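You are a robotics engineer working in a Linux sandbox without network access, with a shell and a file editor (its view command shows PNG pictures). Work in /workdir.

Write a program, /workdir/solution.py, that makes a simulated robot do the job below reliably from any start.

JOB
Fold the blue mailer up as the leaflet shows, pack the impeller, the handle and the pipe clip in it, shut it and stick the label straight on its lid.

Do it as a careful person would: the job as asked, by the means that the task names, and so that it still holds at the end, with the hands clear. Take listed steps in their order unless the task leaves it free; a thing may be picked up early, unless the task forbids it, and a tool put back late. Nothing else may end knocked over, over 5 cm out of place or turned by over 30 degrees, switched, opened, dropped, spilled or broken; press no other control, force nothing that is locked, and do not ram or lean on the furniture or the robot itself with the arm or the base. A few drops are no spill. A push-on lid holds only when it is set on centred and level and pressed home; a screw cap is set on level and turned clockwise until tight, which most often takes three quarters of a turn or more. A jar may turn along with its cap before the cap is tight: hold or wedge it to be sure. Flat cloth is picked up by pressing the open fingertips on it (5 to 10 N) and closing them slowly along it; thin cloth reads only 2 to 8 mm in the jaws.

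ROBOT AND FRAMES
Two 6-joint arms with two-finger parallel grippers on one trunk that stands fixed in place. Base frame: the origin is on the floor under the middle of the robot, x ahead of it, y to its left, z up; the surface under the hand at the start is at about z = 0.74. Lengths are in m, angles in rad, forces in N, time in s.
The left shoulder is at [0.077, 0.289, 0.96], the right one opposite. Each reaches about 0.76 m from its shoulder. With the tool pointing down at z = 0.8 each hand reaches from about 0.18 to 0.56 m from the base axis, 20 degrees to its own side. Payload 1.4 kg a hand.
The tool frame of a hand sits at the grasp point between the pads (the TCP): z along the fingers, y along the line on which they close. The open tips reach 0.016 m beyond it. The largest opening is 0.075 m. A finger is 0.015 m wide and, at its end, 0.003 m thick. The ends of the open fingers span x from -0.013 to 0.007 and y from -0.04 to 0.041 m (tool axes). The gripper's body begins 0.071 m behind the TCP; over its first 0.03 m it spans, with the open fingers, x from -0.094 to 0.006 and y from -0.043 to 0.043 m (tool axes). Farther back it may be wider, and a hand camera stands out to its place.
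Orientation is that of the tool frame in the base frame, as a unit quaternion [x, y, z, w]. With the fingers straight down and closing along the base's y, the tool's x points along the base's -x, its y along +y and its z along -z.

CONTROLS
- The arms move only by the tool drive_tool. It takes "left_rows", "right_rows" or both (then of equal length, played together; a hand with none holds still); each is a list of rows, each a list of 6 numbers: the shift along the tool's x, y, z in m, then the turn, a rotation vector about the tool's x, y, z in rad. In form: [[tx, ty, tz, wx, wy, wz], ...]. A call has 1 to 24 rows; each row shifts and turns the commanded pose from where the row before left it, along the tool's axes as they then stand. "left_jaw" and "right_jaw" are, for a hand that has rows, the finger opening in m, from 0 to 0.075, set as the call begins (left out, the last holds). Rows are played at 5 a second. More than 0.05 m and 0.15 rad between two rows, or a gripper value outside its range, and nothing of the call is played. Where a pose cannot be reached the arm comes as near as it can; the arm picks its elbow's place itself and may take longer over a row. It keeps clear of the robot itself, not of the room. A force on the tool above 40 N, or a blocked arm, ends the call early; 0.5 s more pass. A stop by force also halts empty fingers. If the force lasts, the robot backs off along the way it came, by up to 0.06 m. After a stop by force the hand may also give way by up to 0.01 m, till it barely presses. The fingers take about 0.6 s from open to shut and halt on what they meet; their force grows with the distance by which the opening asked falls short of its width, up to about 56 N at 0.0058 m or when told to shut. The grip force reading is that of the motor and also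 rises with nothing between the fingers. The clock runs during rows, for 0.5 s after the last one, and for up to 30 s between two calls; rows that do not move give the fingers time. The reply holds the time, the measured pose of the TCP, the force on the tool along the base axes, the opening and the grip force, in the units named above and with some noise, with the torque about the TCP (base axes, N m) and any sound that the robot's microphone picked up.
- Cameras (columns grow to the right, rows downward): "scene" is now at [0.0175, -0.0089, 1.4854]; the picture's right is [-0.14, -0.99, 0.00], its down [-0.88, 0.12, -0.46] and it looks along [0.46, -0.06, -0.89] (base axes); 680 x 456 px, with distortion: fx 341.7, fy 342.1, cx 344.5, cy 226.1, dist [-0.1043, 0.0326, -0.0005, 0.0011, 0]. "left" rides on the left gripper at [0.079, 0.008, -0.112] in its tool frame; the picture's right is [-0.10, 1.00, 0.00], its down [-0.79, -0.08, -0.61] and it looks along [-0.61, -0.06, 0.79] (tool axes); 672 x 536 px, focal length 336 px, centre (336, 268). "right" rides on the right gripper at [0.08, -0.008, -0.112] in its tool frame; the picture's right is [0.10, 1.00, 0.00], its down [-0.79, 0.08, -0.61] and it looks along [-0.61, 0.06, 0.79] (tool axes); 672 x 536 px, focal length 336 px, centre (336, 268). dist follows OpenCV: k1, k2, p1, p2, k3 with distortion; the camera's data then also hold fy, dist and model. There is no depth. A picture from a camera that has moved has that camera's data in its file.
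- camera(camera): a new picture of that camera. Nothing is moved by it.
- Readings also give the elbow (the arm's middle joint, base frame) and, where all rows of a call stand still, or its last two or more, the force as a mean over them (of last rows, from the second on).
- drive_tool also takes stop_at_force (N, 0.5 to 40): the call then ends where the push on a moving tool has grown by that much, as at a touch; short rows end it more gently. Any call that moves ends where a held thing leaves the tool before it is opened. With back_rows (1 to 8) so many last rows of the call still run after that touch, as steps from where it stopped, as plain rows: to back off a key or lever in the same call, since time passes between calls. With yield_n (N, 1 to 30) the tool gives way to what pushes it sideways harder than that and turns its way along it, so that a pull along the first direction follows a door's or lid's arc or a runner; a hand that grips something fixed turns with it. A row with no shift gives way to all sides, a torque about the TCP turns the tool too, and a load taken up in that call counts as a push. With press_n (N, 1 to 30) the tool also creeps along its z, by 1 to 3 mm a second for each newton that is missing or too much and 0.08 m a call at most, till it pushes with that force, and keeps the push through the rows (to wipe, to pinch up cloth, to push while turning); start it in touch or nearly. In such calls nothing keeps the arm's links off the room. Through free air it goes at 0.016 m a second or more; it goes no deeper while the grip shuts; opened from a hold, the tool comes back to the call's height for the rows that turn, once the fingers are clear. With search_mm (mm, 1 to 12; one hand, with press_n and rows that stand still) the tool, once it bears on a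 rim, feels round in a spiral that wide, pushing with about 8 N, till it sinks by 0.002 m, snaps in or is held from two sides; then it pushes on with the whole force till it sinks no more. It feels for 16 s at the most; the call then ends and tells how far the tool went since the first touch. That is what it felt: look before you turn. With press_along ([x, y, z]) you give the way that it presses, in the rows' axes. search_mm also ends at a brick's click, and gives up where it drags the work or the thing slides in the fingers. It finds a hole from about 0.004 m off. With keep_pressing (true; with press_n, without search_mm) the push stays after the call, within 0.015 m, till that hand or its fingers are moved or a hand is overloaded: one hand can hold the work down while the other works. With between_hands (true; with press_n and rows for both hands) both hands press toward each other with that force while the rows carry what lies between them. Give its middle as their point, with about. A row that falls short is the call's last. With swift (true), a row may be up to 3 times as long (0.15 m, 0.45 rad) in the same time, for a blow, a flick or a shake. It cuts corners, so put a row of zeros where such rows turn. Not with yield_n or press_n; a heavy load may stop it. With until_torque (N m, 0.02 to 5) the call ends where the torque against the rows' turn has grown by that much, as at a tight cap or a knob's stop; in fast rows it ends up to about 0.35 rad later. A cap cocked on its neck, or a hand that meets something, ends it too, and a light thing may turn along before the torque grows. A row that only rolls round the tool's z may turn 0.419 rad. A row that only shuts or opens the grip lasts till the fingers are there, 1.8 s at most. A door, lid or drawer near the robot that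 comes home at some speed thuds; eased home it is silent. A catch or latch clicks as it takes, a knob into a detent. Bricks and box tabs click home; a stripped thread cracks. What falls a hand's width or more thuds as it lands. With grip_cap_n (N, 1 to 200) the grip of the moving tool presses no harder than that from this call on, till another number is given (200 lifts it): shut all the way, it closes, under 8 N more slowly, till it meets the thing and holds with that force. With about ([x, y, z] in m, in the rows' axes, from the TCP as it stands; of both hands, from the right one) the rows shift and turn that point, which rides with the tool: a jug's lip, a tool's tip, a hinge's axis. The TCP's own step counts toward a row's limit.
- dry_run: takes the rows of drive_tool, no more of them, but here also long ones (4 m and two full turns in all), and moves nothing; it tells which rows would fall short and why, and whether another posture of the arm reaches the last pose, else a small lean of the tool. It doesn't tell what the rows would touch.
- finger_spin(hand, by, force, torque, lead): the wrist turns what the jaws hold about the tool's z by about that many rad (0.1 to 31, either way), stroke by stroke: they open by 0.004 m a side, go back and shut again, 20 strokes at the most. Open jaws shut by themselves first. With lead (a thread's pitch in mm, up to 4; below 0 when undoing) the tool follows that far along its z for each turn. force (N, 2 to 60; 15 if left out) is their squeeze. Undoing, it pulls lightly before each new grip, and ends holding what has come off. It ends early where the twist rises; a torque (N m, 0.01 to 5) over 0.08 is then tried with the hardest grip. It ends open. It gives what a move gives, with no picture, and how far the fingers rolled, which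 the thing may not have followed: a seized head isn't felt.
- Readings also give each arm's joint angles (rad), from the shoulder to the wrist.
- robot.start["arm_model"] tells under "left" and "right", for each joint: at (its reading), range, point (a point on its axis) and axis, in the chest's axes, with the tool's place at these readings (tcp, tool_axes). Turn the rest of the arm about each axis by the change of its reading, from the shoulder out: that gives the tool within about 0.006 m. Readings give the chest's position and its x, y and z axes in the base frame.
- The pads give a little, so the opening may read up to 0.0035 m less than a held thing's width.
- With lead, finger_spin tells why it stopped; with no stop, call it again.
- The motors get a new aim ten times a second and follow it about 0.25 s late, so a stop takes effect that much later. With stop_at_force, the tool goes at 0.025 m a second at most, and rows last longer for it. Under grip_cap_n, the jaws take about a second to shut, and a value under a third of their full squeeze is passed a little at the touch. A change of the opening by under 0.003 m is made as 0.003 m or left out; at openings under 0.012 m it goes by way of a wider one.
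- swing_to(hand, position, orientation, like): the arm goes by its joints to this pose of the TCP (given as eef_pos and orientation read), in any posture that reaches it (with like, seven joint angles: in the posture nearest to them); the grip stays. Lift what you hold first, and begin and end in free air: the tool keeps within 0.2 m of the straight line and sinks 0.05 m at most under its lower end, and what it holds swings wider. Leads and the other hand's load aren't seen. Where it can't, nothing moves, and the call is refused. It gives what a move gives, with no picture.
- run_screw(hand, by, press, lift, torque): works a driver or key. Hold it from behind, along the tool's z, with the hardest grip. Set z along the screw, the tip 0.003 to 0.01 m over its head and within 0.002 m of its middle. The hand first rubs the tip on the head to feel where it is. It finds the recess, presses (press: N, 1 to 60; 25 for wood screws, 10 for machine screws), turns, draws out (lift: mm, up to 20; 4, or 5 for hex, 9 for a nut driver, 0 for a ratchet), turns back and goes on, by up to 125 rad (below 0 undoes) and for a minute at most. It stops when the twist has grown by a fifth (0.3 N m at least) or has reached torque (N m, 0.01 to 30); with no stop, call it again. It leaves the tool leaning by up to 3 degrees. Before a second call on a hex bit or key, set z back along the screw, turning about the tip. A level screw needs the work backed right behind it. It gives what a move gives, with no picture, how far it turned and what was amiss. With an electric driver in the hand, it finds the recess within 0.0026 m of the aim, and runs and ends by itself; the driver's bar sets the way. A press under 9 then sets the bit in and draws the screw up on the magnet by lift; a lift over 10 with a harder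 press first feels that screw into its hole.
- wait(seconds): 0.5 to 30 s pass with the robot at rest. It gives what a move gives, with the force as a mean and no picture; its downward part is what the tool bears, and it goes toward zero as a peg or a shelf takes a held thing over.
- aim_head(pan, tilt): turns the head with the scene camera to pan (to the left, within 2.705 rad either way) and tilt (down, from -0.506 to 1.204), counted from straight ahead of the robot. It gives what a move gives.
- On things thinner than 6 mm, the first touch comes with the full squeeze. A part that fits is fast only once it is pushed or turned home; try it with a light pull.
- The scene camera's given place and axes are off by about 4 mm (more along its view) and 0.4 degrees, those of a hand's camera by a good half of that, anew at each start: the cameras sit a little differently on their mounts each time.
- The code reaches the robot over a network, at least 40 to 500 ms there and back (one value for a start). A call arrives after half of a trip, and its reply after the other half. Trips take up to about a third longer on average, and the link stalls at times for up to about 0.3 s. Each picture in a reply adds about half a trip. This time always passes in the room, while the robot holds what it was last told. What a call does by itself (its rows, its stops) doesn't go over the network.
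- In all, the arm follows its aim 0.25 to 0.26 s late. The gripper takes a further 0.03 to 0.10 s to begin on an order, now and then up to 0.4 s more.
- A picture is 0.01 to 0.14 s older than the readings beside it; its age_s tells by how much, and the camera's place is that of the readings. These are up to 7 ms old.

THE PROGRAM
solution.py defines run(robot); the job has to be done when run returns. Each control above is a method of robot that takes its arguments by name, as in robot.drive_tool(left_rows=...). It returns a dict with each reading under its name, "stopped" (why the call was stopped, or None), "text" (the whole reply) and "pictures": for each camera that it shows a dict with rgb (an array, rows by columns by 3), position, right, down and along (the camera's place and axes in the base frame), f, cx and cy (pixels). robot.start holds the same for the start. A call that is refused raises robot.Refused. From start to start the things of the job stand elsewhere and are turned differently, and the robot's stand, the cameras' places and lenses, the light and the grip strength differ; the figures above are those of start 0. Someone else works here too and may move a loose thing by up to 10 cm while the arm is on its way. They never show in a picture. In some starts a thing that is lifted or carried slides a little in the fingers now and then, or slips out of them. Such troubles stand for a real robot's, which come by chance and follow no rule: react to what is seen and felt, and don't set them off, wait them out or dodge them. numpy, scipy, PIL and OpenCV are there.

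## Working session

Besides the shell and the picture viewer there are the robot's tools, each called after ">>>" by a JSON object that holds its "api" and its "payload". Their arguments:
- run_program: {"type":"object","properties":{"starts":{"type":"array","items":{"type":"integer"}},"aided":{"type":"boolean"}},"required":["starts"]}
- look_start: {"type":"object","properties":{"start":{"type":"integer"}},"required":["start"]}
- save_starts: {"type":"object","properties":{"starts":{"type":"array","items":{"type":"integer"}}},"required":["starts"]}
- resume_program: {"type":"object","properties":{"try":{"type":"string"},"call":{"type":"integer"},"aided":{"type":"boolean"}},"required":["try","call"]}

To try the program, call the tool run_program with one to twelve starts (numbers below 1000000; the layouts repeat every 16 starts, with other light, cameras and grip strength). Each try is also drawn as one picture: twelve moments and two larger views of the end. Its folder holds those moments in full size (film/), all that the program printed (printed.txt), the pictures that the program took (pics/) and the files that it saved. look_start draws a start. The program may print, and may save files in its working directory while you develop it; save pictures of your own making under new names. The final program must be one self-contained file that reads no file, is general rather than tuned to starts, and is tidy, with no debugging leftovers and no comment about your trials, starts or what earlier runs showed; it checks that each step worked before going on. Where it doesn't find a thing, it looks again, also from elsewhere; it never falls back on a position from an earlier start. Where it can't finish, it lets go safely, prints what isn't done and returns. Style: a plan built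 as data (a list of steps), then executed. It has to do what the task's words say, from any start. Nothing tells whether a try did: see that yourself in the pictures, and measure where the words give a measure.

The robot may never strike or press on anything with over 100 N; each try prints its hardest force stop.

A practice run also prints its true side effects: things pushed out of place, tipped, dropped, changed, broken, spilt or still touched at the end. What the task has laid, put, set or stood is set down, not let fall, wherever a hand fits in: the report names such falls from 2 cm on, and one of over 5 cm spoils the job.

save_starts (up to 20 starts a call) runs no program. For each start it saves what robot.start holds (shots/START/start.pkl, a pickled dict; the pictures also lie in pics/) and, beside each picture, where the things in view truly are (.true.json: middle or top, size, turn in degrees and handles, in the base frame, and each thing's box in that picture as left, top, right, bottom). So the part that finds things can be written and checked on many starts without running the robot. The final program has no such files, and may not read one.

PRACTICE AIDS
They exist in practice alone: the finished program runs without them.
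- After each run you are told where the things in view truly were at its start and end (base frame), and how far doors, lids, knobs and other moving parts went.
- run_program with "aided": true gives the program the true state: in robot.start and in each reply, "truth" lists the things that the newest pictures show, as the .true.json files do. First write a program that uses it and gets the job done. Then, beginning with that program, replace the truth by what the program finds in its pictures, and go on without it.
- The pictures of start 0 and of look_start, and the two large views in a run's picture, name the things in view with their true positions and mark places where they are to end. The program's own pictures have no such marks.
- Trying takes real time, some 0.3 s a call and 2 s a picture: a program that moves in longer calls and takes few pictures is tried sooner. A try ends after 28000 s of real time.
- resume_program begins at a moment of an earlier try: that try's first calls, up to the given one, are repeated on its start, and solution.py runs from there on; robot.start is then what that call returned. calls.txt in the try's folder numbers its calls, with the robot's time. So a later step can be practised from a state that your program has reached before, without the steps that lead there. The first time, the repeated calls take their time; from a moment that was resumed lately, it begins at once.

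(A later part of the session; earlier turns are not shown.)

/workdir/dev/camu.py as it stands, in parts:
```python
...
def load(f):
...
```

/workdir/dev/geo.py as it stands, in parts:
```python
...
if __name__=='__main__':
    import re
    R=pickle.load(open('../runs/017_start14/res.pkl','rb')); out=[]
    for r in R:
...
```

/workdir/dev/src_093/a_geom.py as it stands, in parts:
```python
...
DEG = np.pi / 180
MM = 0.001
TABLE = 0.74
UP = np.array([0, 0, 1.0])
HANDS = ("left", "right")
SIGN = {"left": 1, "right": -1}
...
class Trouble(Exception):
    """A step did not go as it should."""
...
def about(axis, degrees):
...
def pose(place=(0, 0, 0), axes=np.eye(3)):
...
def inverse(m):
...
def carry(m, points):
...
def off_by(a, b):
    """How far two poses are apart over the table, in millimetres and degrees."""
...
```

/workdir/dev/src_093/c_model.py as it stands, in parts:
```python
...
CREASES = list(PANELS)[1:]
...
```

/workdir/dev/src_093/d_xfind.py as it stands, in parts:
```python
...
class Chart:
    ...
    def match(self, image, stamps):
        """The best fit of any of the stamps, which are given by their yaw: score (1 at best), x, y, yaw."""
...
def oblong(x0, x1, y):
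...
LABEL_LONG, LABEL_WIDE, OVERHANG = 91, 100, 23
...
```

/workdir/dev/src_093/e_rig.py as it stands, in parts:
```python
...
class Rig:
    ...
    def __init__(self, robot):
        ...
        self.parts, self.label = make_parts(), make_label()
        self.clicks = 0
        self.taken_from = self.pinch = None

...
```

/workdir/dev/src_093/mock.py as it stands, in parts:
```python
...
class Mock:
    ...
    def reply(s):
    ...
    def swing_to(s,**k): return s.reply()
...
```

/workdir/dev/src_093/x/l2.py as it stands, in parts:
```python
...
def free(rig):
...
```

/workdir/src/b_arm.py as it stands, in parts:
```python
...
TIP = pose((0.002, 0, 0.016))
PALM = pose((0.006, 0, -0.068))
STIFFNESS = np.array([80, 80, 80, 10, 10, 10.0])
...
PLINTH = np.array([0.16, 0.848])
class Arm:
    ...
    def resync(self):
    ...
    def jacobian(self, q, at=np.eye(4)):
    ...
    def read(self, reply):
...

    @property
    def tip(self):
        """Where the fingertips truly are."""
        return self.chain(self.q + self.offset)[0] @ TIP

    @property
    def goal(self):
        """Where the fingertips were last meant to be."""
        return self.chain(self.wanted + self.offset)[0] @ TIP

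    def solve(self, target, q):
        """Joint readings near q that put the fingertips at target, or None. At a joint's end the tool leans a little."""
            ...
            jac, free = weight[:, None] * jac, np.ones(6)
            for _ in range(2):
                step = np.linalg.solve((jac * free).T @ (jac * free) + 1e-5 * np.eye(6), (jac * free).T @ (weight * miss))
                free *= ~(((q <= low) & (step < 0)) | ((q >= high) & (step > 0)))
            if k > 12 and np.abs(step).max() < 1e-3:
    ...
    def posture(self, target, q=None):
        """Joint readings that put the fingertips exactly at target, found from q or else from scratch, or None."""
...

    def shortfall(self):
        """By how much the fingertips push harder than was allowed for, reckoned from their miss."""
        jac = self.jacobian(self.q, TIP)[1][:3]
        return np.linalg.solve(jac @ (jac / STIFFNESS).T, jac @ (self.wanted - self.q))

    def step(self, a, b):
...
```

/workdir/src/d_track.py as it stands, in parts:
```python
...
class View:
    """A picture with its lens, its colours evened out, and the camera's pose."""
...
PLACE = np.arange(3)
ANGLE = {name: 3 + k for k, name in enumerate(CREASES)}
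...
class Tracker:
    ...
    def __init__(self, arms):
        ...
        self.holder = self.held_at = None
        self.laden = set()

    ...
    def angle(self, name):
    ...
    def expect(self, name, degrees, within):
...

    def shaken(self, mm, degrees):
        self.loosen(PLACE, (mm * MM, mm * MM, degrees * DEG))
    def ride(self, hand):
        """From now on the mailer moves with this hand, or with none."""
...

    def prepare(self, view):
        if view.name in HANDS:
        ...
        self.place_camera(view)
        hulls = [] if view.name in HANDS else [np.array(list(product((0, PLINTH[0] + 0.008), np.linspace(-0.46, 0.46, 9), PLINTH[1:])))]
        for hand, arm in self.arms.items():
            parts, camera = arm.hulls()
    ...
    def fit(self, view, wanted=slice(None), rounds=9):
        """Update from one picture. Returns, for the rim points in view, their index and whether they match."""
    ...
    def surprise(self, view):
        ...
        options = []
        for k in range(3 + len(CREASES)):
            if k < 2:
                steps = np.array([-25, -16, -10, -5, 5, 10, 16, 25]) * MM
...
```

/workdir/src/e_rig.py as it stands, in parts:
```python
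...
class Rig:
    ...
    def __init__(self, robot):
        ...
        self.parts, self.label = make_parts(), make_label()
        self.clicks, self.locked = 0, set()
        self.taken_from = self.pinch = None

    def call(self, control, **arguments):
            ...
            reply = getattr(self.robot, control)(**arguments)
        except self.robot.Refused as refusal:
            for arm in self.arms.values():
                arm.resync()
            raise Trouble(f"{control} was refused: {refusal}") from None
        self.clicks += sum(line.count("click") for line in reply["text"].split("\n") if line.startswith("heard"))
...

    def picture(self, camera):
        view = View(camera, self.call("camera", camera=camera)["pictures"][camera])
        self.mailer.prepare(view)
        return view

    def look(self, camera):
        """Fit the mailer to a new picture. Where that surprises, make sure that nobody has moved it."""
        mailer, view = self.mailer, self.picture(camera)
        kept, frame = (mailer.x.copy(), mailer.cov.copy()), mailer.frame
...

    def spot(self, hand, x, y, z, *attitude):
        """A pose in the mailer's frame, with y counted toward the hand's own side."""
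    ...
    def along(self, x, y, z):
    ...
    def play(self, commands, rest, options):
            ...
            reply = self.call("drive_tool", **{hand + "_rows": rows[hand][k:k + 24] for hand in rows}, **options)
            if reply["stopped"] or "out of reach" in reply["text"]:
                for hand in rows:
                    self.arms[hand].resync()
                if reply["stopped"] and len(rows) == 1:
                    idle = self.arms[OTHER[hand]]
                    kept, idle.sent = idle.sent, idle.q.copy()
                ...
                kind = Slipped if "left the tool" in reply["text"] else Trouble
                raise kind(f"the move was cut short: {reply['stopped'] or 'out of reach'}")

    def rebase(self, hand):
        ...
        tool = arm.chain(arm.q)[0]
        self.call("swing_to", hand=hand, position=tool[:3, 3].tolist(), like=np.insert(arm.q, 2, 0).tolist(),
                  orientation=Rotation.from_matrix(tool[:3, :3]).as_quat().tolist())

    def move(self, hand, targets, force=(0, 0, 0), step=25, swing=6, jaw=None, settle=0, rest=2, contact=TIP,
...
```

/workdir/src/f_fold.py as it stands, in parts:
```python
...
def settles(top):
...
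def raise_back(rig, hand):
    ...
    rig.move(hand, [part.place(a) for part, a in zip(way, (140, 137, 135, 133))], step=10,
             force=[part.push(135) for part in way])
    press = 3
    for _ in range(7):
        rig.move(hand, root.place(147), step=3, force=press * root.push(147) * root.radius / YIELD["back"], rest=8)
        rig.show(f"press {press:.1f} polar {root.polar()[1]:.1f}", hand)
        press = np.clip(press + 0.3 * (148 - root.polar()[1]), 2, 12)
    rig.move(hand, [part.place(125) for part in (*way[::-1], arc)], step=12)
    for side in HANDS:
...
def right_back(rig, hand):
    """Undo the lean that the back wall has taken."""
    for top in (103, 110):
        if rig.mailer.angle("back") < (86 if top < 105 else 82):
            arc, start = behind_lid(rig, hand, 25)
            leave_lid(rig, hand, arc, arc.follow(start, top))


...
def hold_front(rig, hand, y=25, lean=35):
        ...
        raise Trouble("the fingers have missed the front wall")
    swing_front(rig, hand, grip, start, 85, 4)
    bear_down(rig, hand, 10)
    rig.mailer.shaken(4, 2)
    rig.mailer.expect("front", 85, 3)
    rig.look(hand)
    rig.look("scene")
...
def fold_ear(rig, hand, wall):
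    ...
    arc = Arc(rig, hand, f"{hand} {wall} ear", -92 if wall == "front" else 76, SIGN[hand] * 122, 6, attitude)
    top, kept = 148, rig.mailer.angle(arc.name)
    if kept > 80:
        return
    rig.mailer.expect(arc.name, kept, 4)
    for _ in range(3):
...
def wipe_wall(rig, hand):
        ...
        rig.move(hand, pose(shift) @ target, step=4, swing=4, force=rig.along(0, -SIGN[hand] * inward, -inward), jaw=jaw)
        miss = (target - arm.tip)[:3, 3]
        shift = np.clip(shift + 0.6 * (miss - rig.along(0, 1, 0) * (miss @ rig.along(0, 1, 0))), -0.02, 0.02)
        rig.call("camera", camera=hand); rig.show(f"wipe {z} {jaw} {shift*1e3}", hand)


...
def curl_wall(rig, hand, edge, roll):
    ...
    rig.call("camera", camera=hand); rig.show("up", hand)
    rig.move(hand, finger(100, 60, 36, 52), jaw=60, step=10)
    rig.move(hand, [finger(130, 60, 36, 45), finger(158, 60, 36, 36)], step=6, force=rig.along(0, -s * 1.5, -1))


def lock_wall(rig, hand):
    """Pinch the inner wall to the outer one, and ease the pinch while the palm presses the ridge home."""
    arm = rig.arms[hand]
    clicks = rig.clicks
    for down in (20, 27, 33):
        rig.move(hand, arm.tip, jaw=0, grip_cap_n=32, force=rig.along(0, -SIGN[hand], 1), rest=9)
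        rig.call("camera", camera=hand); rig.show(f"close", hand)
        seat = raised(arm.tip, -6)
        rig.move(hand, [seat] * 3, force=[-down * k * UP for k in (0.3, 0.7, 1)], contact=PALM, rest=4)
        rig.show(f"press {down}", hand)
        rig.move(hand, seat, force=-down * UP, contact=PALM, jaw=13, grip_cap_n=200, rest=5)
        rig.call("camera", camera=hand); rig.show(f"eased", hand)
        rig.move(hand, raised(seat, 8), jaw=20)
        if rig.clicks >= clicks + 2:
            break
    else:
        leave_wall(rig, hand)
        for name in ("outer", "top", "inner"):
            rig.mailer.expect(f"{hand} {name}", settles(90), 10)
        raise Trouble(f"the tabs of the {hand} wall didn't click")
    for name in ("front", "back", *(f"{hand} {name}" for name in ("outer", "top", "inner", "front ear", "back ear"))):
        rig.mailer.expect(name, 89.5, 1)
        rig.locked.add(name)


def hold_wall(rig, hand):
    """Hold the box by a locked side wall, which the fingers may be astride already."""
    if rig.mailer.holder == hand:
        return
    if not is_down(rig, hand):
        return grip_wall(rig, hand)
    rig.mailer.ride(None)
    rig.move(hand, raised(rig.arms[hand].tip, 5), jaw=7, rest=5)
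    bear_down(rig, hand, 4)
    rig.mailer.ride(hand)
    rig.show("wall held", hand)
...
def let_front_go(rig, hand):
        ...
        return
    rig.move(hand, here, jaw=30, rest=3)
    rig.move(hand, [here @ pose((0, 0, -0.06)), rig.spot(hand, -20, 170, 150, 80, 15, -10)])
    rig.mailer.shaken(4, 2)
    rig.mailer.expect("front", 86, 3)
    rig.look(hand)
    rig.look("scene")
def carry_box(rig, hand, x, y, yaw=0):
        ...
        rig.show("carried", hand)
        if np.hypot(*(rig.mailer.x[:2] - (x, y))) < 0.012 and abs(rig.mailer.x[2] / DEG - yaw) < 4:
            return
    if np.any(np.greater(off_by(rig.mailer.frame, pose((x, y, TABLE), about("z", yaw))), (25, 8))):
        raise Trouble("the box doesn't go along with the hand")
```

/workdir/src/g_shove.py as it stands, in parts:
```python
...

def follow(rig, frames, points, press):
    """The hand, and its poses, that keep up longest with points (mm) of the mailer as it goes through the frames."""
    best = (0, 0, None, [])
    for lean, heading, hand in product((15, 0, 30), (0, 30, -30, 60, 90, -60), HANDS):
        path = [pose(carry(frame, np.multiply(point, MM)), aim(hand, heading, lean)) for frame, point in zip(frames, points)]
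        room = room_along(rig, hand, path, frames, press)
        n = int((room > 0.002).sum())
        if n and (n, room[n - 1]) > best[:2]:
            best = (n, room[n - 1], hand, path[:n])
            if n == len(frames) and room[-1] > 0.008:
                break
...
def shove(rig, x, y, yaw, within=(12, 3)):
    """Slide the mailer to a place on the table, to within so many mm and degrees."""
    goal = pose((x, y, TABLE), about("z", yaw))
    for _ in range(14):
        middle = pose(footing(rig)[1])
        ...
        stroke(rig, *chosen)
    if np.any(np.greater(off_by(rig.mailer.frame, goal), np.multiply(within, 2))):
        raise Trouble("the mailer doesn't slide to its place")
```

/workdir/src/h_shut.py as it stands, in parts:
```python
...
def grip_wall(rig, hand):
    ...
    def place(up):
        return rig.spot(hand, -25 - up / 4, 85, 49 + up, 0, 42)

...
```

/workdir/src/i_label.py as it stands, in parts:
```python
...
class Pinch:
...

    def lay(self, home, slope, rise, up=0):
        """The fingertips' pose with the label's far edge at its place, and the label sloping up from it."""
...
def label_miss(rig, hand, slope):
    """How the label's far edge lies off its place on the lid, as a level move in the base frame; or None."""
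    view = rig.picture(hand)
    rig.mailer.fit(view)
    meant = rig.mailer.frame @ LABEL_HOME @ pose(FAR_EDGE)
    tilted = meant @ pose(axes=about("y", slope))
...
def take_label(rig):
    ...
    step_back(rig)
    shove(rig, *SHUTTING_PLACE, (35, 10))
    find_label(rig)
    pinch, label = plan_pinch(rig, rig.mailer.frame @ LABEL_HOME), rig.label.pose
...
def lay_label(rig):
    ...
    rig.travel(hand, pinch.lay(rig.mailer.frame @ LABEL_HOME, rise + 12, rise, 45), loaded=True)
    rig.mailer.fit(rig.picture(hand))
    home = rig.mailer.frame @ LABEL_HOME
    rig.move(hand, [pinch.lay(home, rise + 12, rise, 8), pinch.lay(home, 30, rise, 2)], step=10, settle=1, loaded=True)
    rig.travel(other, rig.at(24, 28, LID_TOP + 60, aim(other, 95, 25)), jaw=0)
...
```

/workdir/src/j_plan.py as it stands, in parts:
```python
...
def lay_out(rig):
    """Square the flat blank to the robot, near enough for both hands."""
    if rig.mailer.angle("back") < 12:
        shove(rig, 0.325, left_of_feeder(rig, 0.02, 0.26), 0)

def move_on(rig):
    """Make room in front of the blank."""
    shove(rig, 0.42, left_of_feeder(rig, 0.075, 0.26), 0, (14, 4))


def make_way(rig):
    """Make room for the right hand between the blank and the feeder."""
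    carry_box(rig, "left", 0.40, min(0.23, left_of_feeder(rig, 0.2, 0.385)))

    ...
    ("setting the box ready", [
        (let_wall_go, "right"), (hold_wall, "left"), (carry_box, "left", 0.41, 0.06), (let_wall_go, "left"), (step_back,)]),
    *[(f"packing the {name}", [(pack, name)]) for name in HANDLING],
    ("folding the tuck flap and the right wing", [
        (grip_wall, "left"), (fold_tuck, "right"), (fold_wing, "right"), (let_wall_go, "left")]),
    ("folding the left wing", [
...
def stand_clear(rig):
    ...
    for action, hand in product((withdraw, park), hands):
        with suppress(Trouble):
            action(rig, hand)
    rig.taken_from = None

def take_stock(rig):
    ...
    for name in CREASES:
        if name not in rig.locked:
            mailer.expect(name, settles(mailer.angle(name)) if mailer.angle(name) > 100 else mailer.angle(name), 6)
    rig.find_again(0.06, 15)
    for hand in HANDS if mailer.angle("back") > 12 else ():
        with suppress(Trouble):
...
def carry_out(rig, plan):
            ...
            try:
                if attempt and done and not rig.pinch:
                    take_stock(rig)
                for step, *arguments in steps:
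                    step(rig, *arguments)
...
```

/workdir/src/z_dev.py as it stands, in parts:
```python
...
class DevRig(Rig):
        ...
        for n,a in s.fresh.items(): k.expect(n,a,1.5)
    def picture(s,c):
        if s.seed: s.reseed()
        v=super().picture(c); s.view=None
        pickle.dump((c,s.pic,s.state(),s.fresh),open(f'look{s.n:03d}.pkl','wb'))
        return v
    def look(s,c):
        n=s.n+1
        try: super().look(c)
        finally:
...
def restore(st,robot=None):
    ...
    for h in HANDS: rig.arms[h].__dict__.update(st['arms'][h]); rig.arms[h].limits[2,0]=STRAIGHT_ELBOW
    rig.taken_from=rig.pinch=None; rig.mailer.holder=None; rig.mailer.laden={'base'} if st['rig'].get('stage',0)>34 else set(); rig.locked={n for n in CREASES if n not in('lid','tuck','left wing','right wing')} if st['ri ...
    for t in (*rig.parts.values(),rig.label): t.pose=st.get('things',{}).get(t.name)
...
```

View /tmp/m.png

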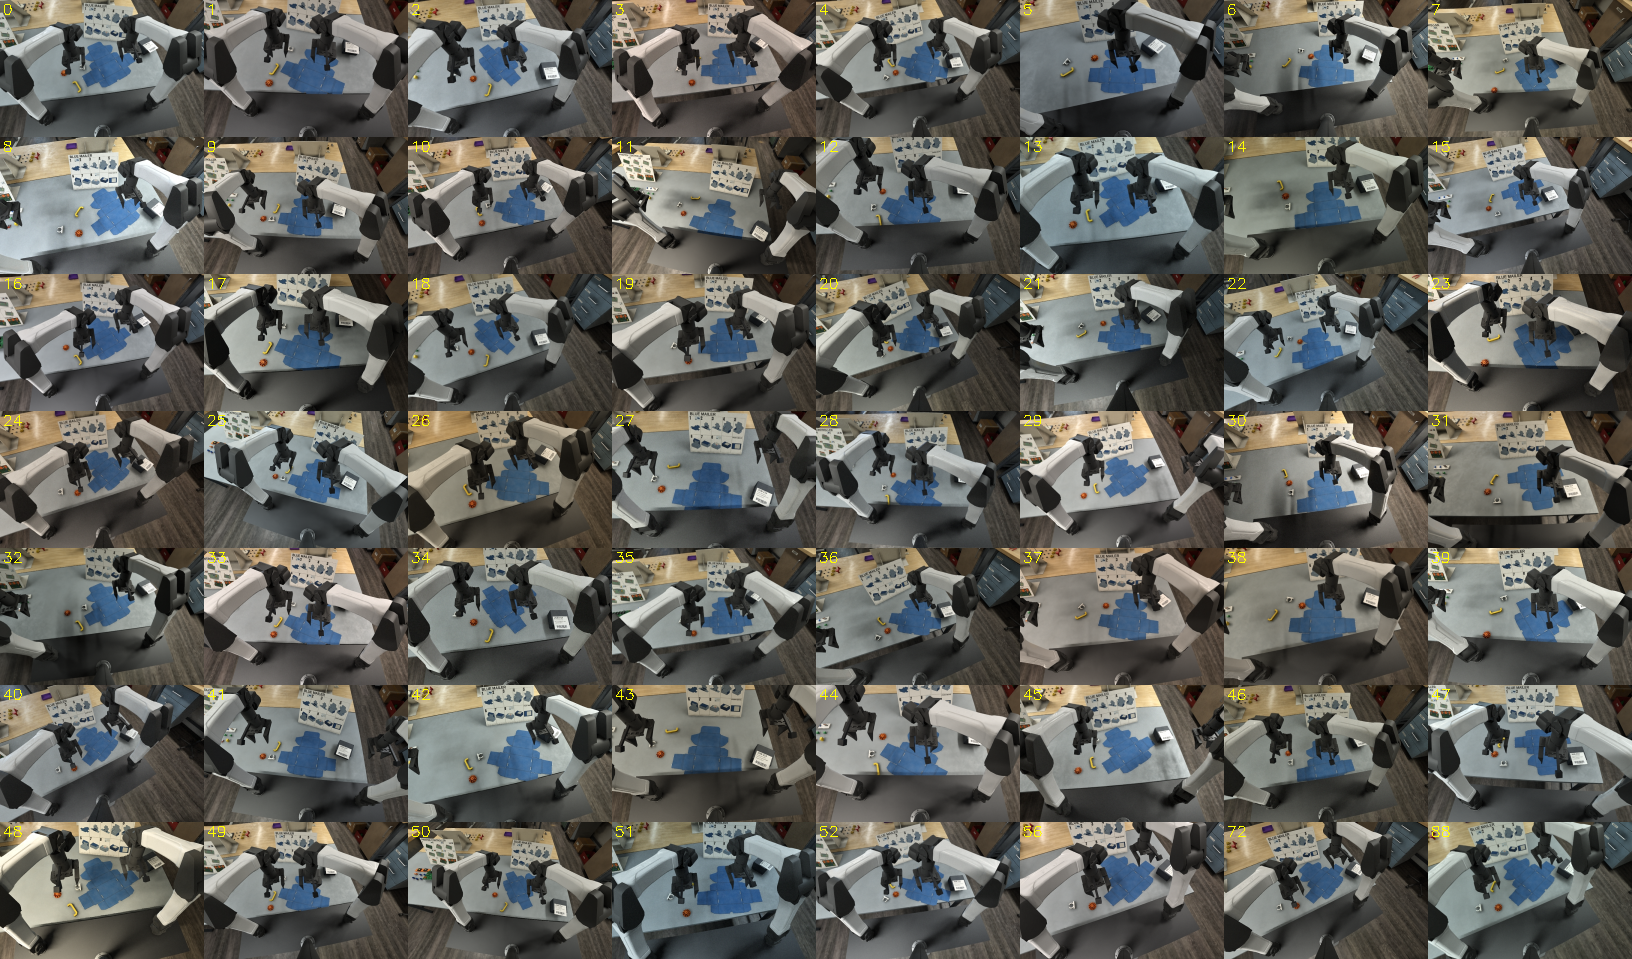

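```bash
cd /workdir; cp -r src dev/src_094; cd src; cat /tmp/ed.py; cat a_geom.py | head -40; cat mock.py; cat mk.py
```

```text
def sub(f,a,b,n=1):
    s=open('/workdir/src/'+f).read(); assert s.count(a)>=1,(f,a); assert n==0 or s.count(a)==1,('many',f,a); open('/workdir/src/'+f,'w').write(s.replace(a,b))
"""Fold the blue mailer, pack the three parts, shut it and stick the label on its lid."""
from contextlib import suppress
from functools import partial
from itertools import product

import cv2
import numpy as np
from scipy.ndimage import map_coordinates
from scipy.spatial.distance import cdist
from scipy.spatial.transform import Rotation

DEG = np.pi / 180
MM = 0.001
TABLE = 0.74
UP = np.array([0, 0, 1.0])
HANDS = ("left", "right")
SIGN = {"left": 1, "right": -1}
OTHER = {"left": "right", "right": "left"}


class Trouble(Exception):
    """A step did not go as it should."""


class Slipped(Trouble):
    """Something left the fingers during a move."""


# ---------------------------------------------------------------- poses

def turn(vector):
    return cv2.Rodrigues(np.array(vector, float))[0]


def turn_of(matrix):
    return Rotation.from_matrix(matrix[:3, :3]).as_rotvec()


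def about(axis, degrees):
    return turn(np.eye(3)["xyz".index(axis)] * degrees * DEG)
"kinematic stand-in for the robot: catches exceptions, unreachable poses and keep-clear hits. usage: mock.py start"
import sys,os,pickle,json,glob,io,contextlib
sys.path[:0]=['/workdir','/workdir/dev']; os.chdir('/workdir/dev'); import geo
os.makedirs('/tmp/mock',exist_ok=True); os.chdir('/tmp/mock')
import solution as S, numpy as np
S.MOCK=True
import g2; os.chdir('/tmp/mock')
S.fit_sheet=lambda v,p,o,s:(p,1.0)
def _reloc(t,*a):
    if t.x[:2].any(): return 1
    m=M0.rig.truth['blue mailer']; t.x[:3]=*m['centre'][:2],((m['yaw']+270)%360-180)*S.DEG; return 1
S.Tracker.relocate=_reloc; S.Tracker.agreement=lambda t,v:1
S.Tracker.update=lambda t,v:(np.arange(200),np.ones(200,bool))
def _search(t,v,c,r,least=0):
    if t.pose is None: T=M0.rig.truth[t.name]; lab=t.name=='label'; t.pose=S.pose(T['centre'],S.about('z',T['yaw']+90*lab))@S.pose((-0.0455*lab,0,0))
    t.score=1; M0.was[t.name]=S.on_table(t); return True
S.Thing.search=_search
_sd=S.set_down
def set_down(rig,end):
    part=rig.parts[rig.last]; part.pose=end@S.inverse(M0.at)@M0.was[part.name]; _sd(rig,end)
S.set_down=set_down
S.Tracker.surprise=lambda t,v:(-1,0,0)
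S.Tracker.find=lambda t,v,n,lo,hi:(t.expect(n,t.angle(n),0.5),99)[1]
class Mock:
    class Refused(Exception): pass
    def __init__(s,n):
        s.start=pickle.load(open(f'/workdir/shots/{n}/start.pkl','rb')); t={}
        for f in glob.glob(f'/workdir/shots/{n}/pics/*.true.json'):
            j=json.load(open(f)); t.update({x['name']:x for x in(j if isinstance(j,list) else j['things'])})
        s.start['truth']=list(t.values()); s.said=set()
        s.X={h:S.inverse(S.Arm(h,s.start).chain(S.Arm(h,s.start).q)[0])@S.View(h,s.start['pictures'][h]).told for h in S.HANDS}
    def attach(s,rig):
        s.rig=rig; rig.seed=False; s.q={h:a.q for h,a in rig.arms.items()}; s.jaw={h:a.jaw for h,a in rig.arms.items()}
        cm=S.Arm.commands
        def commands(arm,path,forces,*x):
            q=arm.wanted; out=cm(arm,path,forces,*x); o=rig.arms[S.OTHER[arm.hand]]; B=geo.full(o.hand,o.goal,o.wanted,o.jaw)
            for M,qc in list(zip(path,out))[::2]+[(path[-1],out[-1])]:
                C=geo.full(arm.hand,arm.chain(qc)[0]@S.TIP,qc,arm.jaw); Bc=geo.full(o.hand,o.chain(o.sent)[0]@S.TIP,o.sent,o.jaw)
                q=arm.solve(M,q); M0=M; M=arm.chain(q+arm.offset)[0]@S.TIP; bent=np.linalg.norm(S.turn_of(M0[:3,:3].T@M[:3,:3]))/S.DEG; A=geo.full(arm.hand,M,q,arm.jaw); l=geo.hand(arm.hand,arm.jaw)[1]; n=len(l)
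                fr=rig.mailer.poses; hc=g2.handclear(arm.hand,M,s.jaw[arm.hand] if s.nj is None else s.nj,fr); hc.pop('plate'); hc.pop('table'); hc.update({'L'+k:d.min() for k,d in g2.pd(fr,A[n:]).items()})
                for k,v,lim in(*[(k,v,0.003) for k,v in hc.items()],('cplate',geo.plate(C[:n,:3]).min(),0.010),('clink',(geo.plate(C[n:,:3])-C[n:,3]).min(),0.018),('carm',geo.armarm(C[::2],Bc[::2]),0.015),('plate',geo.plate(A[:n,:3]).min(),0.008),('arm',geo.armarm(A[::2],B[::2]),0.015),('feeder',(S.to_feeder(rig,A[:,:3])-A[:,3]).min() if rig.label.pose is not None and rig.step!='take_label' else 1,0.012),('table',A[:n][l>1,2].min()-0.74,0.008),('bent',-bent/1000,-0.001)):
                    if v<lim: s.warn(rig,arm.hand,k,v,M)
            return out
        S.Arm.commands=commands; mv=S.Rig.move
        def move(r,h,*a,**k):
            s.nj=k['jaw']/1000 if k.get('jaw') is not None else None; return mv(r,h,*a,**k)
        S.Rig.move=move
    nj=None; W={}; was={}
    def warn(s,rig,h,k,v,M):
        key=(rig.stage,h,k); p=S.carry(S.inverse(rig.mailer.frame),M[:3,3])*1e3; w=s.W.setdefault(key,[9,None,rig.n,rig.n]); w[3]=rig.n
        if v<w[0]: w[:2]=v,p
    def reply(s):
        r=dict(stopped=None,text='',t=0)
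        for h,a in s.rig.arms.items():
            q=np.zeros(7); q[S.JOINTS]=s.q[h]; r.update({h+'_joint angles':q,h+'_eef_pos':a.chain(s.q[h])[0][:3,3],h+'_force':[0,0,0],h+'_gripper_width':0.009 if abs(s.jaw[h]-0.007)<1e-6 else max(s.jaw[h],0.002),h+'_grasp_force':33})
        return r
    def drive_tool(s,**k):
        for h in S.HANDS:
            if h+'_rows' in k:
                R=np.array(k[h+'_rows']); assert len(R)<=24 and np.linalg.norm(R[:,:3],axis=1).max()<0.05 and np.linalg.norm(R[:,3:],axis=1).max()<0.15
                s.q[h]=s.rig.arms[h].wanted; s.jaw[h]=k.get(h+'_jaw',s.jaw[h])
        if k.get('grip_cap_n')==22:
            s.at=s.rig.arms['left'].goal; s.jaw['left']=S.HANDLING[s.rig.last].width/1e3
        r=s.reply()
        if abs(k.get('left_jaw',0)-0.013)<1e-9 or abs(k.get('right_jaw',0)-0.013)<1e-9: r['text']='heard: click, click'
        return r
    def swing_to(s,**k): return s.reply()
    def wait(s,seconds): return s.reply()
    def aim_head(s,pan,tilt): return s.reply()
    def camera(s,camera):
        p=dict(s.start['pictures'][camera]); p['rgb']=p['rgb']*0+120
        if camera in S.HANDS:
            M=s.rig.arms[camera].chain(s.q[camera])[0]@s.X[camera]; p.update(position=M[:3,3],right=M[:3,0],down=M[:3,1],along=M[:3,2])
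        return dict(stopped=None,text='',pictures={camera:p})
o=io.StringIO()
M0=Mock(int(sys.argv[1]))
with contextlib.redirect_stdout(o): S.run(M0)
for l in o.getvalue().split('\n'):
    if l.startswith(('EXC','stroke')) or len(sys.argv)>2: print(l)
    elif l.startswith('=='):
        k=int(l.split()[1]); w=[f"{h[0]}:{n} {v[0]*1e3:.0f}@{v[2]}-{v[3]}({v[1][0]:.0f},{v[1][1]:.0f},{v[1][2]:.0f})" for (st,h,n),v in Mock.W.items() if st==k and(len(sys.argv)<2 or os.environ.get('ALL') or n in('cplate','clink','carm','plate','arm','bent','table','feeder'))]
        if w or os.environ.get('V'): print(l.split(' t=')[0][:50],*w)
#!/usr/bin/env python3
"mk.py exp.py [run:start:call[:step] ...]: build a dev solution, optionally resuming at stages of earlier runs"
import sys,glob,zlib,base64,pickle,os,py_compile
os.chdir('/workdir/src'); s=''.join(open(f).read() for f in sorted(glob.glob('[a-y]_*.py')))+open('z_dev.py').read()+open('x/com.py').read()+open(sys.argv[1]).read()
r=[]
for a in sys.argv[2:]:
    n,st,call,*k=a.split(':'); d=f'../runs/{int(n):03d}_start{st}'; b=open(f'{d}/ck{call}.pkl','rb').read(); r.append((base64.b64encode(zlib.compress(b)),int(k[0]) if k else None))
    print('resume',os.path.basename(d),pickle.loads(b)[1]['rig']['n'],'step',pickle.loads(b)[0])
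open('../solution.py','w').write(s+f'\nRESUME={r!r}\n'); py_compile.compile('../solution.py',doraise=True)
```

```bash
cd /workdir/src; cat > /tmp/dig.py <<'E'
import sys,pickle,glob,re,os,numpy as np
sys.path.insert(0,'/workdir'); import solution as S
for d in sorted(glob.glob('/workdir/runs/09[34]_start*')):
    L=open(d+'/log.txt').read().split('\n')
    for i,l in enumerate(L):
        m=re.match(r'stroke (\w+) 3 (\[.*?\]) (\[.*?\]).*#(\d+)',l)
        if not m: continue
        h=m[1]; n=int(m[4]); rows=[]
        for l2 in L[i+1:i+30]:
            if l2.startswith(('  end','EXC')): break
            r=re.match(r'    \d+ \[(.*?)\] \[(.*?)\] (\S+)',l2)
            if r: rows.append((np.array(r[1].split(),float),np.array(r[2].split(),float),float(r[3])))
        f=next((f'{d}/look{k:03d}.pkl' for k in range(n+1,n+4) if os.path.exists(f'{d}/look{k:03d}.pkl')),None)
        if not f or not rows: continue
        c,pic,st,_=pickle.load(open(f,'rb')); a=S.restore(st).arms[h]
        q=a.solve(S.raised(a.goal,-90),a.wanted); J=a.jacobian(q,S.TIP)[1][:3]; K=np.linalg.inv(J@(J/S.STIFFNESS).T)
        p=rows[0][1][:2]; lag=rows[0][0]; w=np.r_[p-0.6*(K@-lag*1e-3)[:2],0]; w/=np.linalg.norm(w)
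        F=K@w
        sys.stdout.write(f"{d[-12:]} {h} {m[2]} {m[3]} dig {-F[2]/(F@w):5.2f} k {F@w/1e3:.2f} maxlag {max(np.linalg.norm(r[0][:2]) for r in rows):.0f} minz {min(r[2] for r in rows):.0f}\n")
E
python3 /tmp/dig.py | sort -t'g' -k1,1 | awk '{print}' | sed 's/  */ /g' | sort -k1,1 | head -70
```

```text
/094_start11 right [256. -89.6 0. ] [ 2.6 0. -9.7] dig 0.45 k 0.15 maxlag 20 minz -2
/094_start15 left [ -69. -205. 0.] [ 1.3 -2.2 -9.7] dig -0.76 k 0.15 maxlag 10 minz -4
/094_start15 left [ 69. 205. 0.] [ 2.5 -4.3 -8.7] dig -0.76 k 0.21 maxlag 6 minz -2
/094_start15 left [-83. 154. 0.] [ 2.6 0. -9.7] dig -0.74 k 0.17 maxlag 8 minz 0
/094_start15 right [ 69. 205. 0.] [ 4.3 2.5 -8.7] dig 0.81 k 0.19 maxlag 10 minz -2
/094_start15 right [ 69. 205. 0.] [ 5. 0. -8.7] dig 0.98 k 0.18 maxlag 35 minz -5
/094_start15 right [-83. 154. 0.] [ 5. 0. -8.7] dig -0.64 k 0.17 maxlag 9 minz -0
/094_start15 right [256. -89.6 0. ] [ 0. 0. -10.] dig 0.61 k 0.17 maxlag 7 minz -1
s/094_start0 right [ -69. -205. 0.] [ 2.6 0. -9.7] dig 0.82 k 0.18 maxlag 30 minz -3
s/094_start0 right [ -69. -205. 0.] [ 2.6 0. -9.7] dig 1.06 k 0.18 maxlag 35 minz -4
s/094_start0 right [ 69. -205. 0.] [ 5. 0. -8.7] dig -0.89 k 0.27 maxlag 10 minz 1
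s/094_start1 left [ -69. -205. 0.] [ 2.6 0. -9.7] dig 0.32 k 0.14 maxlag 13 minz -1
s/094_start1 left [ -69. -205. 0.] [ 2.6 0. -9.7] dig 0.34 k 0.14 maxlag 13 minz -1
s/094_start1 right [ -69. -205. 0.] [ 2.2 1.3 -9.7] dig 0.75 k 0.18 maxlag 15 minz -3
s/094_start1 right [ -69. -205. 0.] [ 2.6 0. -9.7] dig 0.68 k 0.18 maxlag 14 minz -2
s/094_start1 right [ -69. -205. 0.] [ 2.6 0. -9.7] dig 0.78 k 0.16 maxlag 16 minz -2
s/094_start1 right [ -69. -205. 0.] [ 2.6 0. -9.7] dig 0.81 k 0.16 maxlag 25 minz -3
s/094_start1 right [ -69. -205. 0.] [ 2.6 0. -9.7] dig 0.82 k 0.16 maxlag 28 minz -3
s/094_start1 right [ -69. -205. 0.] [ 2.6 0. -9.7] dig 0.87 k 0.15 maxlag 15 minz -2
s/094_start1 right [ -69. -205. 0.] [ 2.6 0. -9.7] dig 0.87 k 0.15 maxlag 15 minz -2
s/094_start1 right [ -69. -205. 0.] [ 2.6 0. -9.7] dig 0.87 k 0.16 maxlag 33 minz -4
s/094_start1 right [ -69. -205. 0.] [ 2.6 0. -9.7] dig 0.89 k 0.15 maxlag 28 minz -3
s/094_start1 right [ -69. -205. 0.] [ 2.6 0. -9.7] dig 0.91 k 0.15 maxlag 29 minz -3
s/094_start1 right [ -69. -205. 0.] [ 2.6 0. -9.7] dig 0.92 k 0.17 maxlag 15 minz -2
s/094_start1 right [ -69. -205. 0.] [ 2.6 0. -9.7] dig 0.97 k 0.15 maxlag 28 minz -3
s/094_start1 right [ 190. -152.7 0. ] [ 2.6 0. -9.7] dig 0.50 k 0.18 maxlag 8 minz -4
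s/094_start2 left [ 69. 205. 0.] [ 4.3 -2.5 -8.7] dig -0.80 k 0.22 maxlag 6 minz -2
s/094_start7 left [ 69. 205. 0.] [ 2.6 0. -9.7] dig -0.65 k 0.15 maxlag 9 minz -0
s/094_start7 right [256. -89.6 0. ] [ 2.6 0. -9.7] dig 0.61 k 0.17 maxlag 27 minz -2
s/094_start7 right [256. -89.6 0. ] [ 4.3 2.5 -8.7] dig -1.73 k 0.25 maxlag 61 minz -22
s/094_start7 right [256. -89.6 0. ] [ 4.3 2.5 -8.7] dig 1.20 k 0.29 maxlag 47 minz -19
s/094_start7 right [256. -89.6 0. ] [ 5. 0. -8.7] dig 1.65 k 0.35 maxlag 70 minz -16
s/094_start9 left [ -69. -205. 0.] [ 2.6 0. -9.7] dig 0.46 k 0.15 maxlag 11 minz -1
s/094_start9 left [ -69. -205. 0.] [ 2.6 0. -9.7] dig 0.49 k 0.15 maxlag 11 minz -1
s/094_start9 left [ -69. -205. 0.] [ 2.6 0. -9.7] dig 0.49 k 0.15 maxlag 9 minz -1
s/094_start9 right [ -69. -205. 0.] [ 1.3 2.2 -9.7] dig 0.70 k 0.18 maxlag 13 minz -2
s/094_start9 right [ -69. -205. 0.] [ 1.3 2.2 -9.7] dig 0.72 k 0.18 maxlag 12 minz -2
```

```bash
cd /workdir/src; cat > /tmp/e1.py <<'E'
import sys; sys.path.insert(0,'/tmp'); from ed import sub
# --- arm
sub('a_geom.py','from contextlib import suppress','import re\nfrom contextlib import suppress')
sub('b_arm.py','''    def shortfall(self):
        """By how much the fingertips push harder than was allowed for, reckoned from their miss."""
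        jac = self.jacobian(self.q, TIP)[1][:3]
        return np.linalg.solve(jac @ (jac / STIFFNESS).T, jac @ (self.wanted - self.q))
''','''    def spring(self, q, miss):
        """The push of fingertips that are kept off their aim by miss."""
        jac = self.jacobian(q, TIP)[1][:3]
        return np.linalg.solve(jac @ (jac / STIFFNESS).T, miss)

    def shortfall(self):
        """By how much the fingertips push harder than was allowed for."""
        return self.spring(self.q, (self.goal - self.tip)[:3, 3])
''')
# --- rig
sub('e_rig.py','self.clicks, self.locked = 0, set()\n        self.taken_from = self.pinch = None','self.clicks = 0\n        self.home = self.taken_from = self.pinch = None')
sub('e_rig.py','''    def picture(self, camera):
        view = View(camera, self.call("camera", camera=camera)["pictures"][camera])
        self.mailer.prepare(view)
        return view
''','''    @property
    def free_hands(self):
        return ("left",) if self.pinch else HANDS

    def picture(self, camera, *hulls):
        view = View(camera, self.call("camera", camera=camera)["pictures"][camera])
        self.mailer.prepare(view, *hulls)
        return view
''')
sub('e_rig.py','''    def look(self, camera):
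        """Fit the mailer to a new picture. Where that surprises, make sure that nobody has moved it."""
        mailer, view = self.mailer, self.picture(camera)''','''    def look(self, camera, *hulls):
        """Fit the mailer to a new picture, but for the hulls. Where that surprises, make sure that nobody has moved it."""
        mailer, view = self.mailer, self.picture(camera, *hulls)''')
sub('e_rig.py','''            if reply["stopped"] or "out of reach" in reply["text"]:
                for hand in rows:
                    self.arms[hand].resync()
                if reply["stopped"] and len(rows) == 1:
''','''            if reply["stopped"]:
                for hand in rows:
                    self.arms[hand].resync()
                if len(rows) == 1:
''')
sub('e_rig.py','''                raise kind(f"the move was cut short: {reply['stopped'] or 'out of reach'}")
''','''                raise kind(f"the move was cut short: {reply['stopped']}")
            if "out of reach" in reply["text"]:
                for hand in rows:
                    self.rebase(hand)
                short = max(map(float, re.findall(r"short by ([\\d.]+) m", reply["text"])), default=0)
                if short > 0.015 or k + 24 < len(rows[hand]):
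                    raise Trouble("a pose is out of reach")
''')
sub('e_rig.py','''        self.call("swing_to", hand=hand, position=tool[:3, 3].tolist(), like=np.insert(arm.q, 2, 0).tolist(),
                  orientation=Rotation.from_matrix(tool[:3, :3]).as_quat().tolist())
''','''        with suppress(self.robot.Refused):
            self.robot.swing_to(hand=hand, position=tool[:3, 3].tolist(), like=np.insert(arm.q, 2, 0).tolist(),
                                orientation=Rotation.from_matrix(tool[:3, :3]).as_quat().tolist())
''')
sub('e_rig.py','''        except self.robot.Refused as refusal:
            for arm in self.arms.values():
                arm.resync()
''','''        except self.robot.Refused as refusal:
''')
sub('e_rig.py','''        with suppress(self.robot.Refused):
            self.robot.swing_to(hand=hand, position=tool[:3, 3].tolist(), like=np.insert(arm.q, 2, 0).tolist(),
                                orientation''','''        with suppress(Trouble):
            self.call("swing_to", hand=hand, position=tool[:3, 3].tolist(), like=np.insert(arm.q, 2, 0).tolist(),
                      orientation''')
# --- tracker
sub('d_track.py','self.laden = set()','self.laden, self.settled = set(), set()')
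sub('d_track.py','    def prepare(self, view):','    def prepare(self, view, *hulls):')
sub('d_track.py','''        hulls = [] if view.name in HANDS else [np.array(list(product((0, PLINTH[0] + 0.008), np.linspace(-0.46, 0.46, 9), PLINTH[1:])))]
''','''        plinth = np.array(list(product((0, PLINTH[0] + 0.008), np.linspace(-0.46, 0.46, 9), PLINTH[1:])))
        hulls = [*hulls] if view.name in HANDS else [*hulls, plinth]
''')
sub('d_track.py','''        for k in range(3 + len(CREASES)):
            if k < 2:''','''        for k in (*PLACE, *(ANGLE[name] for name in CREASES if name not in self.settled)):
            if k < 2:''')
sub('d_track.py','''    def shaken(self, mm, degrees):''','''    def settle(self, name, degrees, within):
        """Note that a crease has its last shape."""
        self.expect(name, degrees, within)
        self.settled.add(name)

    def shaken(self, mm, degrees):''')
# --- folding
sub('f_fold.py','''             force=[part.push(135) for part in way])
    press = 3
''','''             force=[part.push(135) for part in way])
    for inward in (1, 2, 3.5, 5):
        if root.polar()[0] > 19:
            rig.move(hand, root.place(127), force=root.push(127, inward))
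            rig.show(f"inward {inward} {root.polar()[0]:.0f}", hand)
    press = 3
''')
sub('f_fold.py','''    for top in (103, 110):
        if rig.mailer.angle("back") < (86 if top < 105 else 82):
            arc, start = behind_lid(rig, hand, 25)
            leave_lid(rig, hand, arc, arc.follow(start, top))
''','''    if rig.mailer.angle("back") < 84:
        arc, start = behind_lid(rig, hand, 25)
        leave_lid(rig, hand, arc, arc.follow(start, 103))
''')
sub('f_fold.py','''    swing_front(rig, hand, grip, start, 85, 4)
    bear_down(rig, hand, 10)
    rig.mailer.shaken(4, 2)
    rig.mailer.expect("front", 85, 3)
''','''    swing_front(rig, hand, grip, start, max(85, start), 4)
    bear_down(rig, hand, 10)
    rig.mailer.shaken(4, 2)
''')
sub('f_fold.py','''    top, kept = 148, rig.mailer.angle(arc.name)
    if kept > 80:
        return
''','''    top, kept = 148, rig.mailer.angle(arc.name)
    if arc.name in rig.mailer.settled:
        return
''')
sub('f_fold.py','''        if kept > 80:
            return
        top = min(160''','''        if kept > 80:
            return rig.mailer.settle(arc.name, kept, 3)
        top = min(160''')
sub('f_fold.py','''        miss = (target - arm.tip)[:3, 3]
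        shift = np.clip(shift + 0.6''','''        miss = (target - arm.tip)[:3, 3]
        if z < WIPE[0][0] and miss[2] < -6.5 * MM:
            raise Trouble(f"the {hand} inner wall doesn't go down")
        shift = np.clip(shift + 0.6''')
sub('f_fold.py','''    rig.move(hand, finger(100, 60, 36, 52), jaw=60, step=10)
''','''    rig.move(hand, finger(92, 60, 36, 52), step=10)
    rig.move(hand, finger(100, 60, 36, 52), jaw=60, step=4, rest=3)
''')
a=open('/workdir/src/f_fold.py').read(); i=a.index('def lock_wall'); j=a.index('def hold_wall')
open('/workdir/src/f_fold.py','w').write(a[:i]+'''def lock_wall(rig, hand):
    """Pinch the inner wall to the outer one, and ease the pinch while the palm presses the ridge home."""
    arm, clicks = rig.arms[hand], rig.clicks
    for down in (20, 23, 26, 29):
        for up in (3, 4, 4):
            rig.move(hand, raised(arm.tip, up), jaw=0, grip_cap_n=32, force=rig.along(0, -SIGN[hand], 1), rest=9)
            rig.call("camera", camera=hand); rig.show(f"close", hand)
            if arm.jaw < 12 * MM:
                break
        seat = raised(arm.tip, -6)
        with suppress(Trouble):
            rig.move(hand, [seat] * 3, force=[-down * k * UP for k in (0.3, 0.7, 1)], contact=PALM, rest=4)
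            rig.show(f"press {down}", hand)
            rig.move(hand, seat, force=-down * UP, contact=PALM, jaw=13, grip_cap_n=200, rest=5)
        rig.call("camera", camera=hand); rig.show(f"eased", hand)
        with suppress(Trouble):
            rig.move(hand, raised(seat, 6), jaw=20, grip_cap_n=200)
        if rig.clicks >= clicks + 2:
            for name in ("front", "back", *(f"{hand} {name}" for name in ("outer", "top", "inner", "front ear", "back ear"))):
                rig.mailer.settle(name, 89.5, 1)
            return
    leave_wall(rig, hand)
    for name in ("outer", "top", "inner"):
        rig.mailer.expect(f"{hand} {name}", settles(90), 10)
    raise Trouble(f"the tabs of the {hand} wall didn't click")


'''+a[j:])
sub('f_fold.py','''    """Hold the box by a locked side wall, which the fingers may be astride already."""''','''    """Hold the box by a locked side wall, which the fingers may be astride already, and tip it onto its floor."""''')
sub('f_fold.py','''    rig.move(hand, raised(rig.arms[hand].tip, 5), jaw=7, rest=5)
    bear_down(rig, hand, 4)
''','''    rig.move(hand, pose(raised(rig.arms[hand].tip, 5)[:3, 3], astride(rig, hand, 85, 20, 0, -2)[:3, :3]), jaw=7, rest=5)
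    bear_down(rig, hand, 6)
''')
sub('f_fold.py','''    rig.move(hand, here, jaw=30, rest=3)
    rig.move(hand, [here @ pose((0, 0, -0.06)), rig.spot(hand, -20, 170, 150, 80, 15, -10)])
    rig.mailer.shaken(4, 2)
    rig.mailer.expect("front", 86, 3)
''','''    if rig.mailer.holder == hand:
        rig.mailer.ride(None)
    rig.move(hand, here, jaw=30, rest=3)
    rig.move(hand, [here @ pose((0, 0, -0.06)), rig.spot(hand, -20, 170, 150, 80, 15, -10)])
    rig.mailer.shaken(4, 2)
    rig.mailer.expect("front", *((87, 3) if "front" in rig.mailer.settled else (55, 6)))
''')
sub('f_fold.py','''    for _ in range(2):
        change = pose((x, y, TABLE), about("z", yaw)) @ inverse(rig.mailer.frame)
''','''    rig.home, goal = (x, y, yaw), pose((x, y, TABLE), about("z", yaw))
    for _ in range(2):
        change = goal @ inverse(rig.mailer.frame)
''')
sub('f_fold.py','''        if np.hypot(*(rig.mailer.x[:2] - (x, y))) < 0.012 and abs(rig.mailer.x[2] / DEG - yaw) < 4:
            return
    if np.any(np.greater(off_by(rig.mailer.frame, pose((x, y, TABLE), about("z", yaw))), (25, 8))):
''','''        if rig.is_home(12, 4):
            return
    if not rig.is_home(25, 8):
''')
sub('e_rig.py','''    def spot(self, hand''','''    def is_home(self, mm, degrees):
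        """Whether the mailer stands that near the place to which it was last taken."""
        x, y, yaw = self.home
        return np.all(np.less(off_by(self.mailer.frame, pose((x, y, TABLE), about("z", yaw))), (mm, degrees)))

    def spot(self, hand''')
# --- shove
sub('g_shove.py','''def follow(rig, frames, points, press):''','''def digs(arm, place, onward):
    """Whether fingertips that rub on the table would wedge themselves on the way from one pose to the next."""
    q, way = arm.posture(place), (onward - place)[:3, 3]
    push = None if q is None else arm.spring(q, way)
    return q is None or -push[2] > 0.8 * push @ way / np.linalg.norm(way)


def follow(rig, frames, points, press):''')
sub('g_shove.py','(0, 30, -30, 60, 90, -60), HANDS):','(0, 30, -30, 60, 90, -60), rig.free_hands):')
sub('g_shove.py','product((15, 0, 30), (0, 30','product((15, 0, 30, -12), (0, 30')
sub('g_shove.py','''        n = int((room > 0.002).sum())
''','''        n = int((room > 0.002).sum())
        if 0 < press < 5:
            n = next((k for k in range(1, n - 1, 2) if digs(rig.arms[hand], path[k], path[k + 1])), n)
''')
sub('g_shove.py','''    goal = pose((x, y, TABLE), about("z", yaw))
''','''    rig.home, goal = (x, y, yaw), pose((x, y, TABLE), about("z", yaw))
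''')
sub('g_shove.py','''    if np.any(np.greater(off_by(rig.mailer.frame, goal), np.multiply(within, 2))):''','''    if not rig.is_home(*np.multiply(within, 2)):''')
sub('h_shut.py','49 + up, 0, 42)','49 + up, 0, 42, -1)')
# --- label
sub('i_label.py','''    shove(rig, *SHUTTING_PLACE, (35, 10))
''','''    fetch(rig)
''')
sub('i_label.py','''    def lay(self, home''','''    def hull(self, tip):
        """Corners round the held label, however it droops."""
        lip = tip @ inverse(self.on_lip)
        corners = np.c_[oblong(-LIP - 5, LABEL_LONG - LIP + 5, LABEL_WIDE / 2 + 8), np.zeros(4)] * MM
        return np.vstack([carry(lip @ pose(axes=about("y", bend)), corners) for bend in (-25, 25)])

    def lay(self, home''')
sub('i_label.py','''    rig.mailer.fit(rig.picture(hand))
    home = rig.mailer.frame @ LABEL_HOME
''','''    rig.look(hand, pinch.hull(arm.tip))
    home = rig.mailer.frame @ LABEL_HOME
''')
sub('i_label.py','''    view = rig.picture(hand)
    rig.mailer.fit(view)
    meant''','''    view = rig.picture(hand)
    rig.mailer.fit(view)
    meant''')
# --- plan
sub('j_plan.py','''    if rig.mailer.angle("back") < 12:
        shove(rig, 0.325''','''    if rig.mailer.angle("back") < 12:
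        shove(rig, 0.325''')
sub('j_plan.py','''    shove(rig, 0.42, left_of_feeder(rig, 0.075, 0.26), 0, (14, 4))
''','''    if rig.mailer.angle("front") < 40:
        shove(rig, 0.42, left_of_feeder(rig, 0.075, 0.26), 0, (14, 4))
''')
sub('j_plan.py','''def make_way(rig):''','''def fetch(rig):
    """Bring the mailer back if it has strayed from its place: by its front wall, if that stands free."""
    if rig.home is None or rig.is_home(28, 9):
        return
    if rig.mailer.angle("front") < 40 or rig.mailer.angle("lid") > 45:
        return shove(rig, *rig.home, (18, 6))
    hand = "left" if rig.mailer.x[1] + rig.home[1] > 0.2 else "right"
    rig.travel(hand, rig.spot(hand, -70, 150, 170, 80, 15, 10), jaw=40)
    hold_front(rig, hand)
    carry_box(rig, hand, *rig.home)
    let_front_go(rig, hand)
    park(rig, hand)


def make_way(rig):''')
sub('j_plan.py','carry_box(rig, "left", 0.40,','carry_box(rig, "left", 0.41,')
sub('j_plan.py','''        (let_wall_go, "right"), (hold_wall, "left"), (carry_box, "left", 0.41, 0.06), (let_wall_go, "left"), (step_back,)]),''','''        (let_wall_go, "right"), (park, "right"), (hold_wall, "left"), (carry_box, "left", 0.425, 0.06),
        (let_wall_go, "left"), (step_back,)]),''')
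sub('j_plan.py','''        (grip_wall, "left"), (fold_tuck''','''        (fetch,), (grip_wall, "left"), (fold_tuck''')
sub('j_plan.py','''        if name not in rig.locked:''','''        if name not in mailer.settled:''')
sub('j_plan.py','''    for hand in HANDS if mailer.angle("back") > 12 else ():''','''    for hand in rig.free_hands if mailer.angle("back") > 12 else ():''')
sub('j_plan.py','''                if attempt and done and not rig.pinch:
                    take_stock(rig)
''','''                if attempt and done:
                    take_stock(rig)
                    fetch(rig)
''')
sub('z_dev.py','''rig.locked={n for n in CREASES if n not in('lid','tuck','left wing','right wing')} if st['rig'].get('stage',0)>28 else set();''','''rig.mailer.settled=set(st['rig'].get('locked',()))|{n for n in CREASES if 'ear' in n and st['mailer']['x'][ANGLE[n]]>80*DEG}; rig.home=(*st['mailer']['x'][:2],st['mailer']['x'][2]/DEG);''')
sub('z_dev.py','''    def picture(s,c):
        if s.seed: s.reseed()
        v=super().picture(c); s.view=None''','''    def picture(s,c,*h):
        if s.seed: s.reseed()
        v=super().picture(c,*h); s.view=None''')
sub('z_dev.py','''    def look(s,c):
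        n=s.n+1
        try: super().look(c)''','''    def look(s,c,*h):
        n=s.n+1
        try: super().look(c,*h)''')
E
python3 /tmp/e1.py; grep -n "rig.locked\|\.locked" *.py | cut -c1-150; grep -n "def fit" -A3 d_track.py | head; cat x/com.py | head -20
```

```text
255:    def fit(self, view, wanted=slice(None), rounds=9):
256-        """Update from one picture. Returns, for the rim points in view, their index and whether they match."""
257-        start, prior = self.x.copy(), np.linalg.inv(self.cov)
258-        information = prior
```

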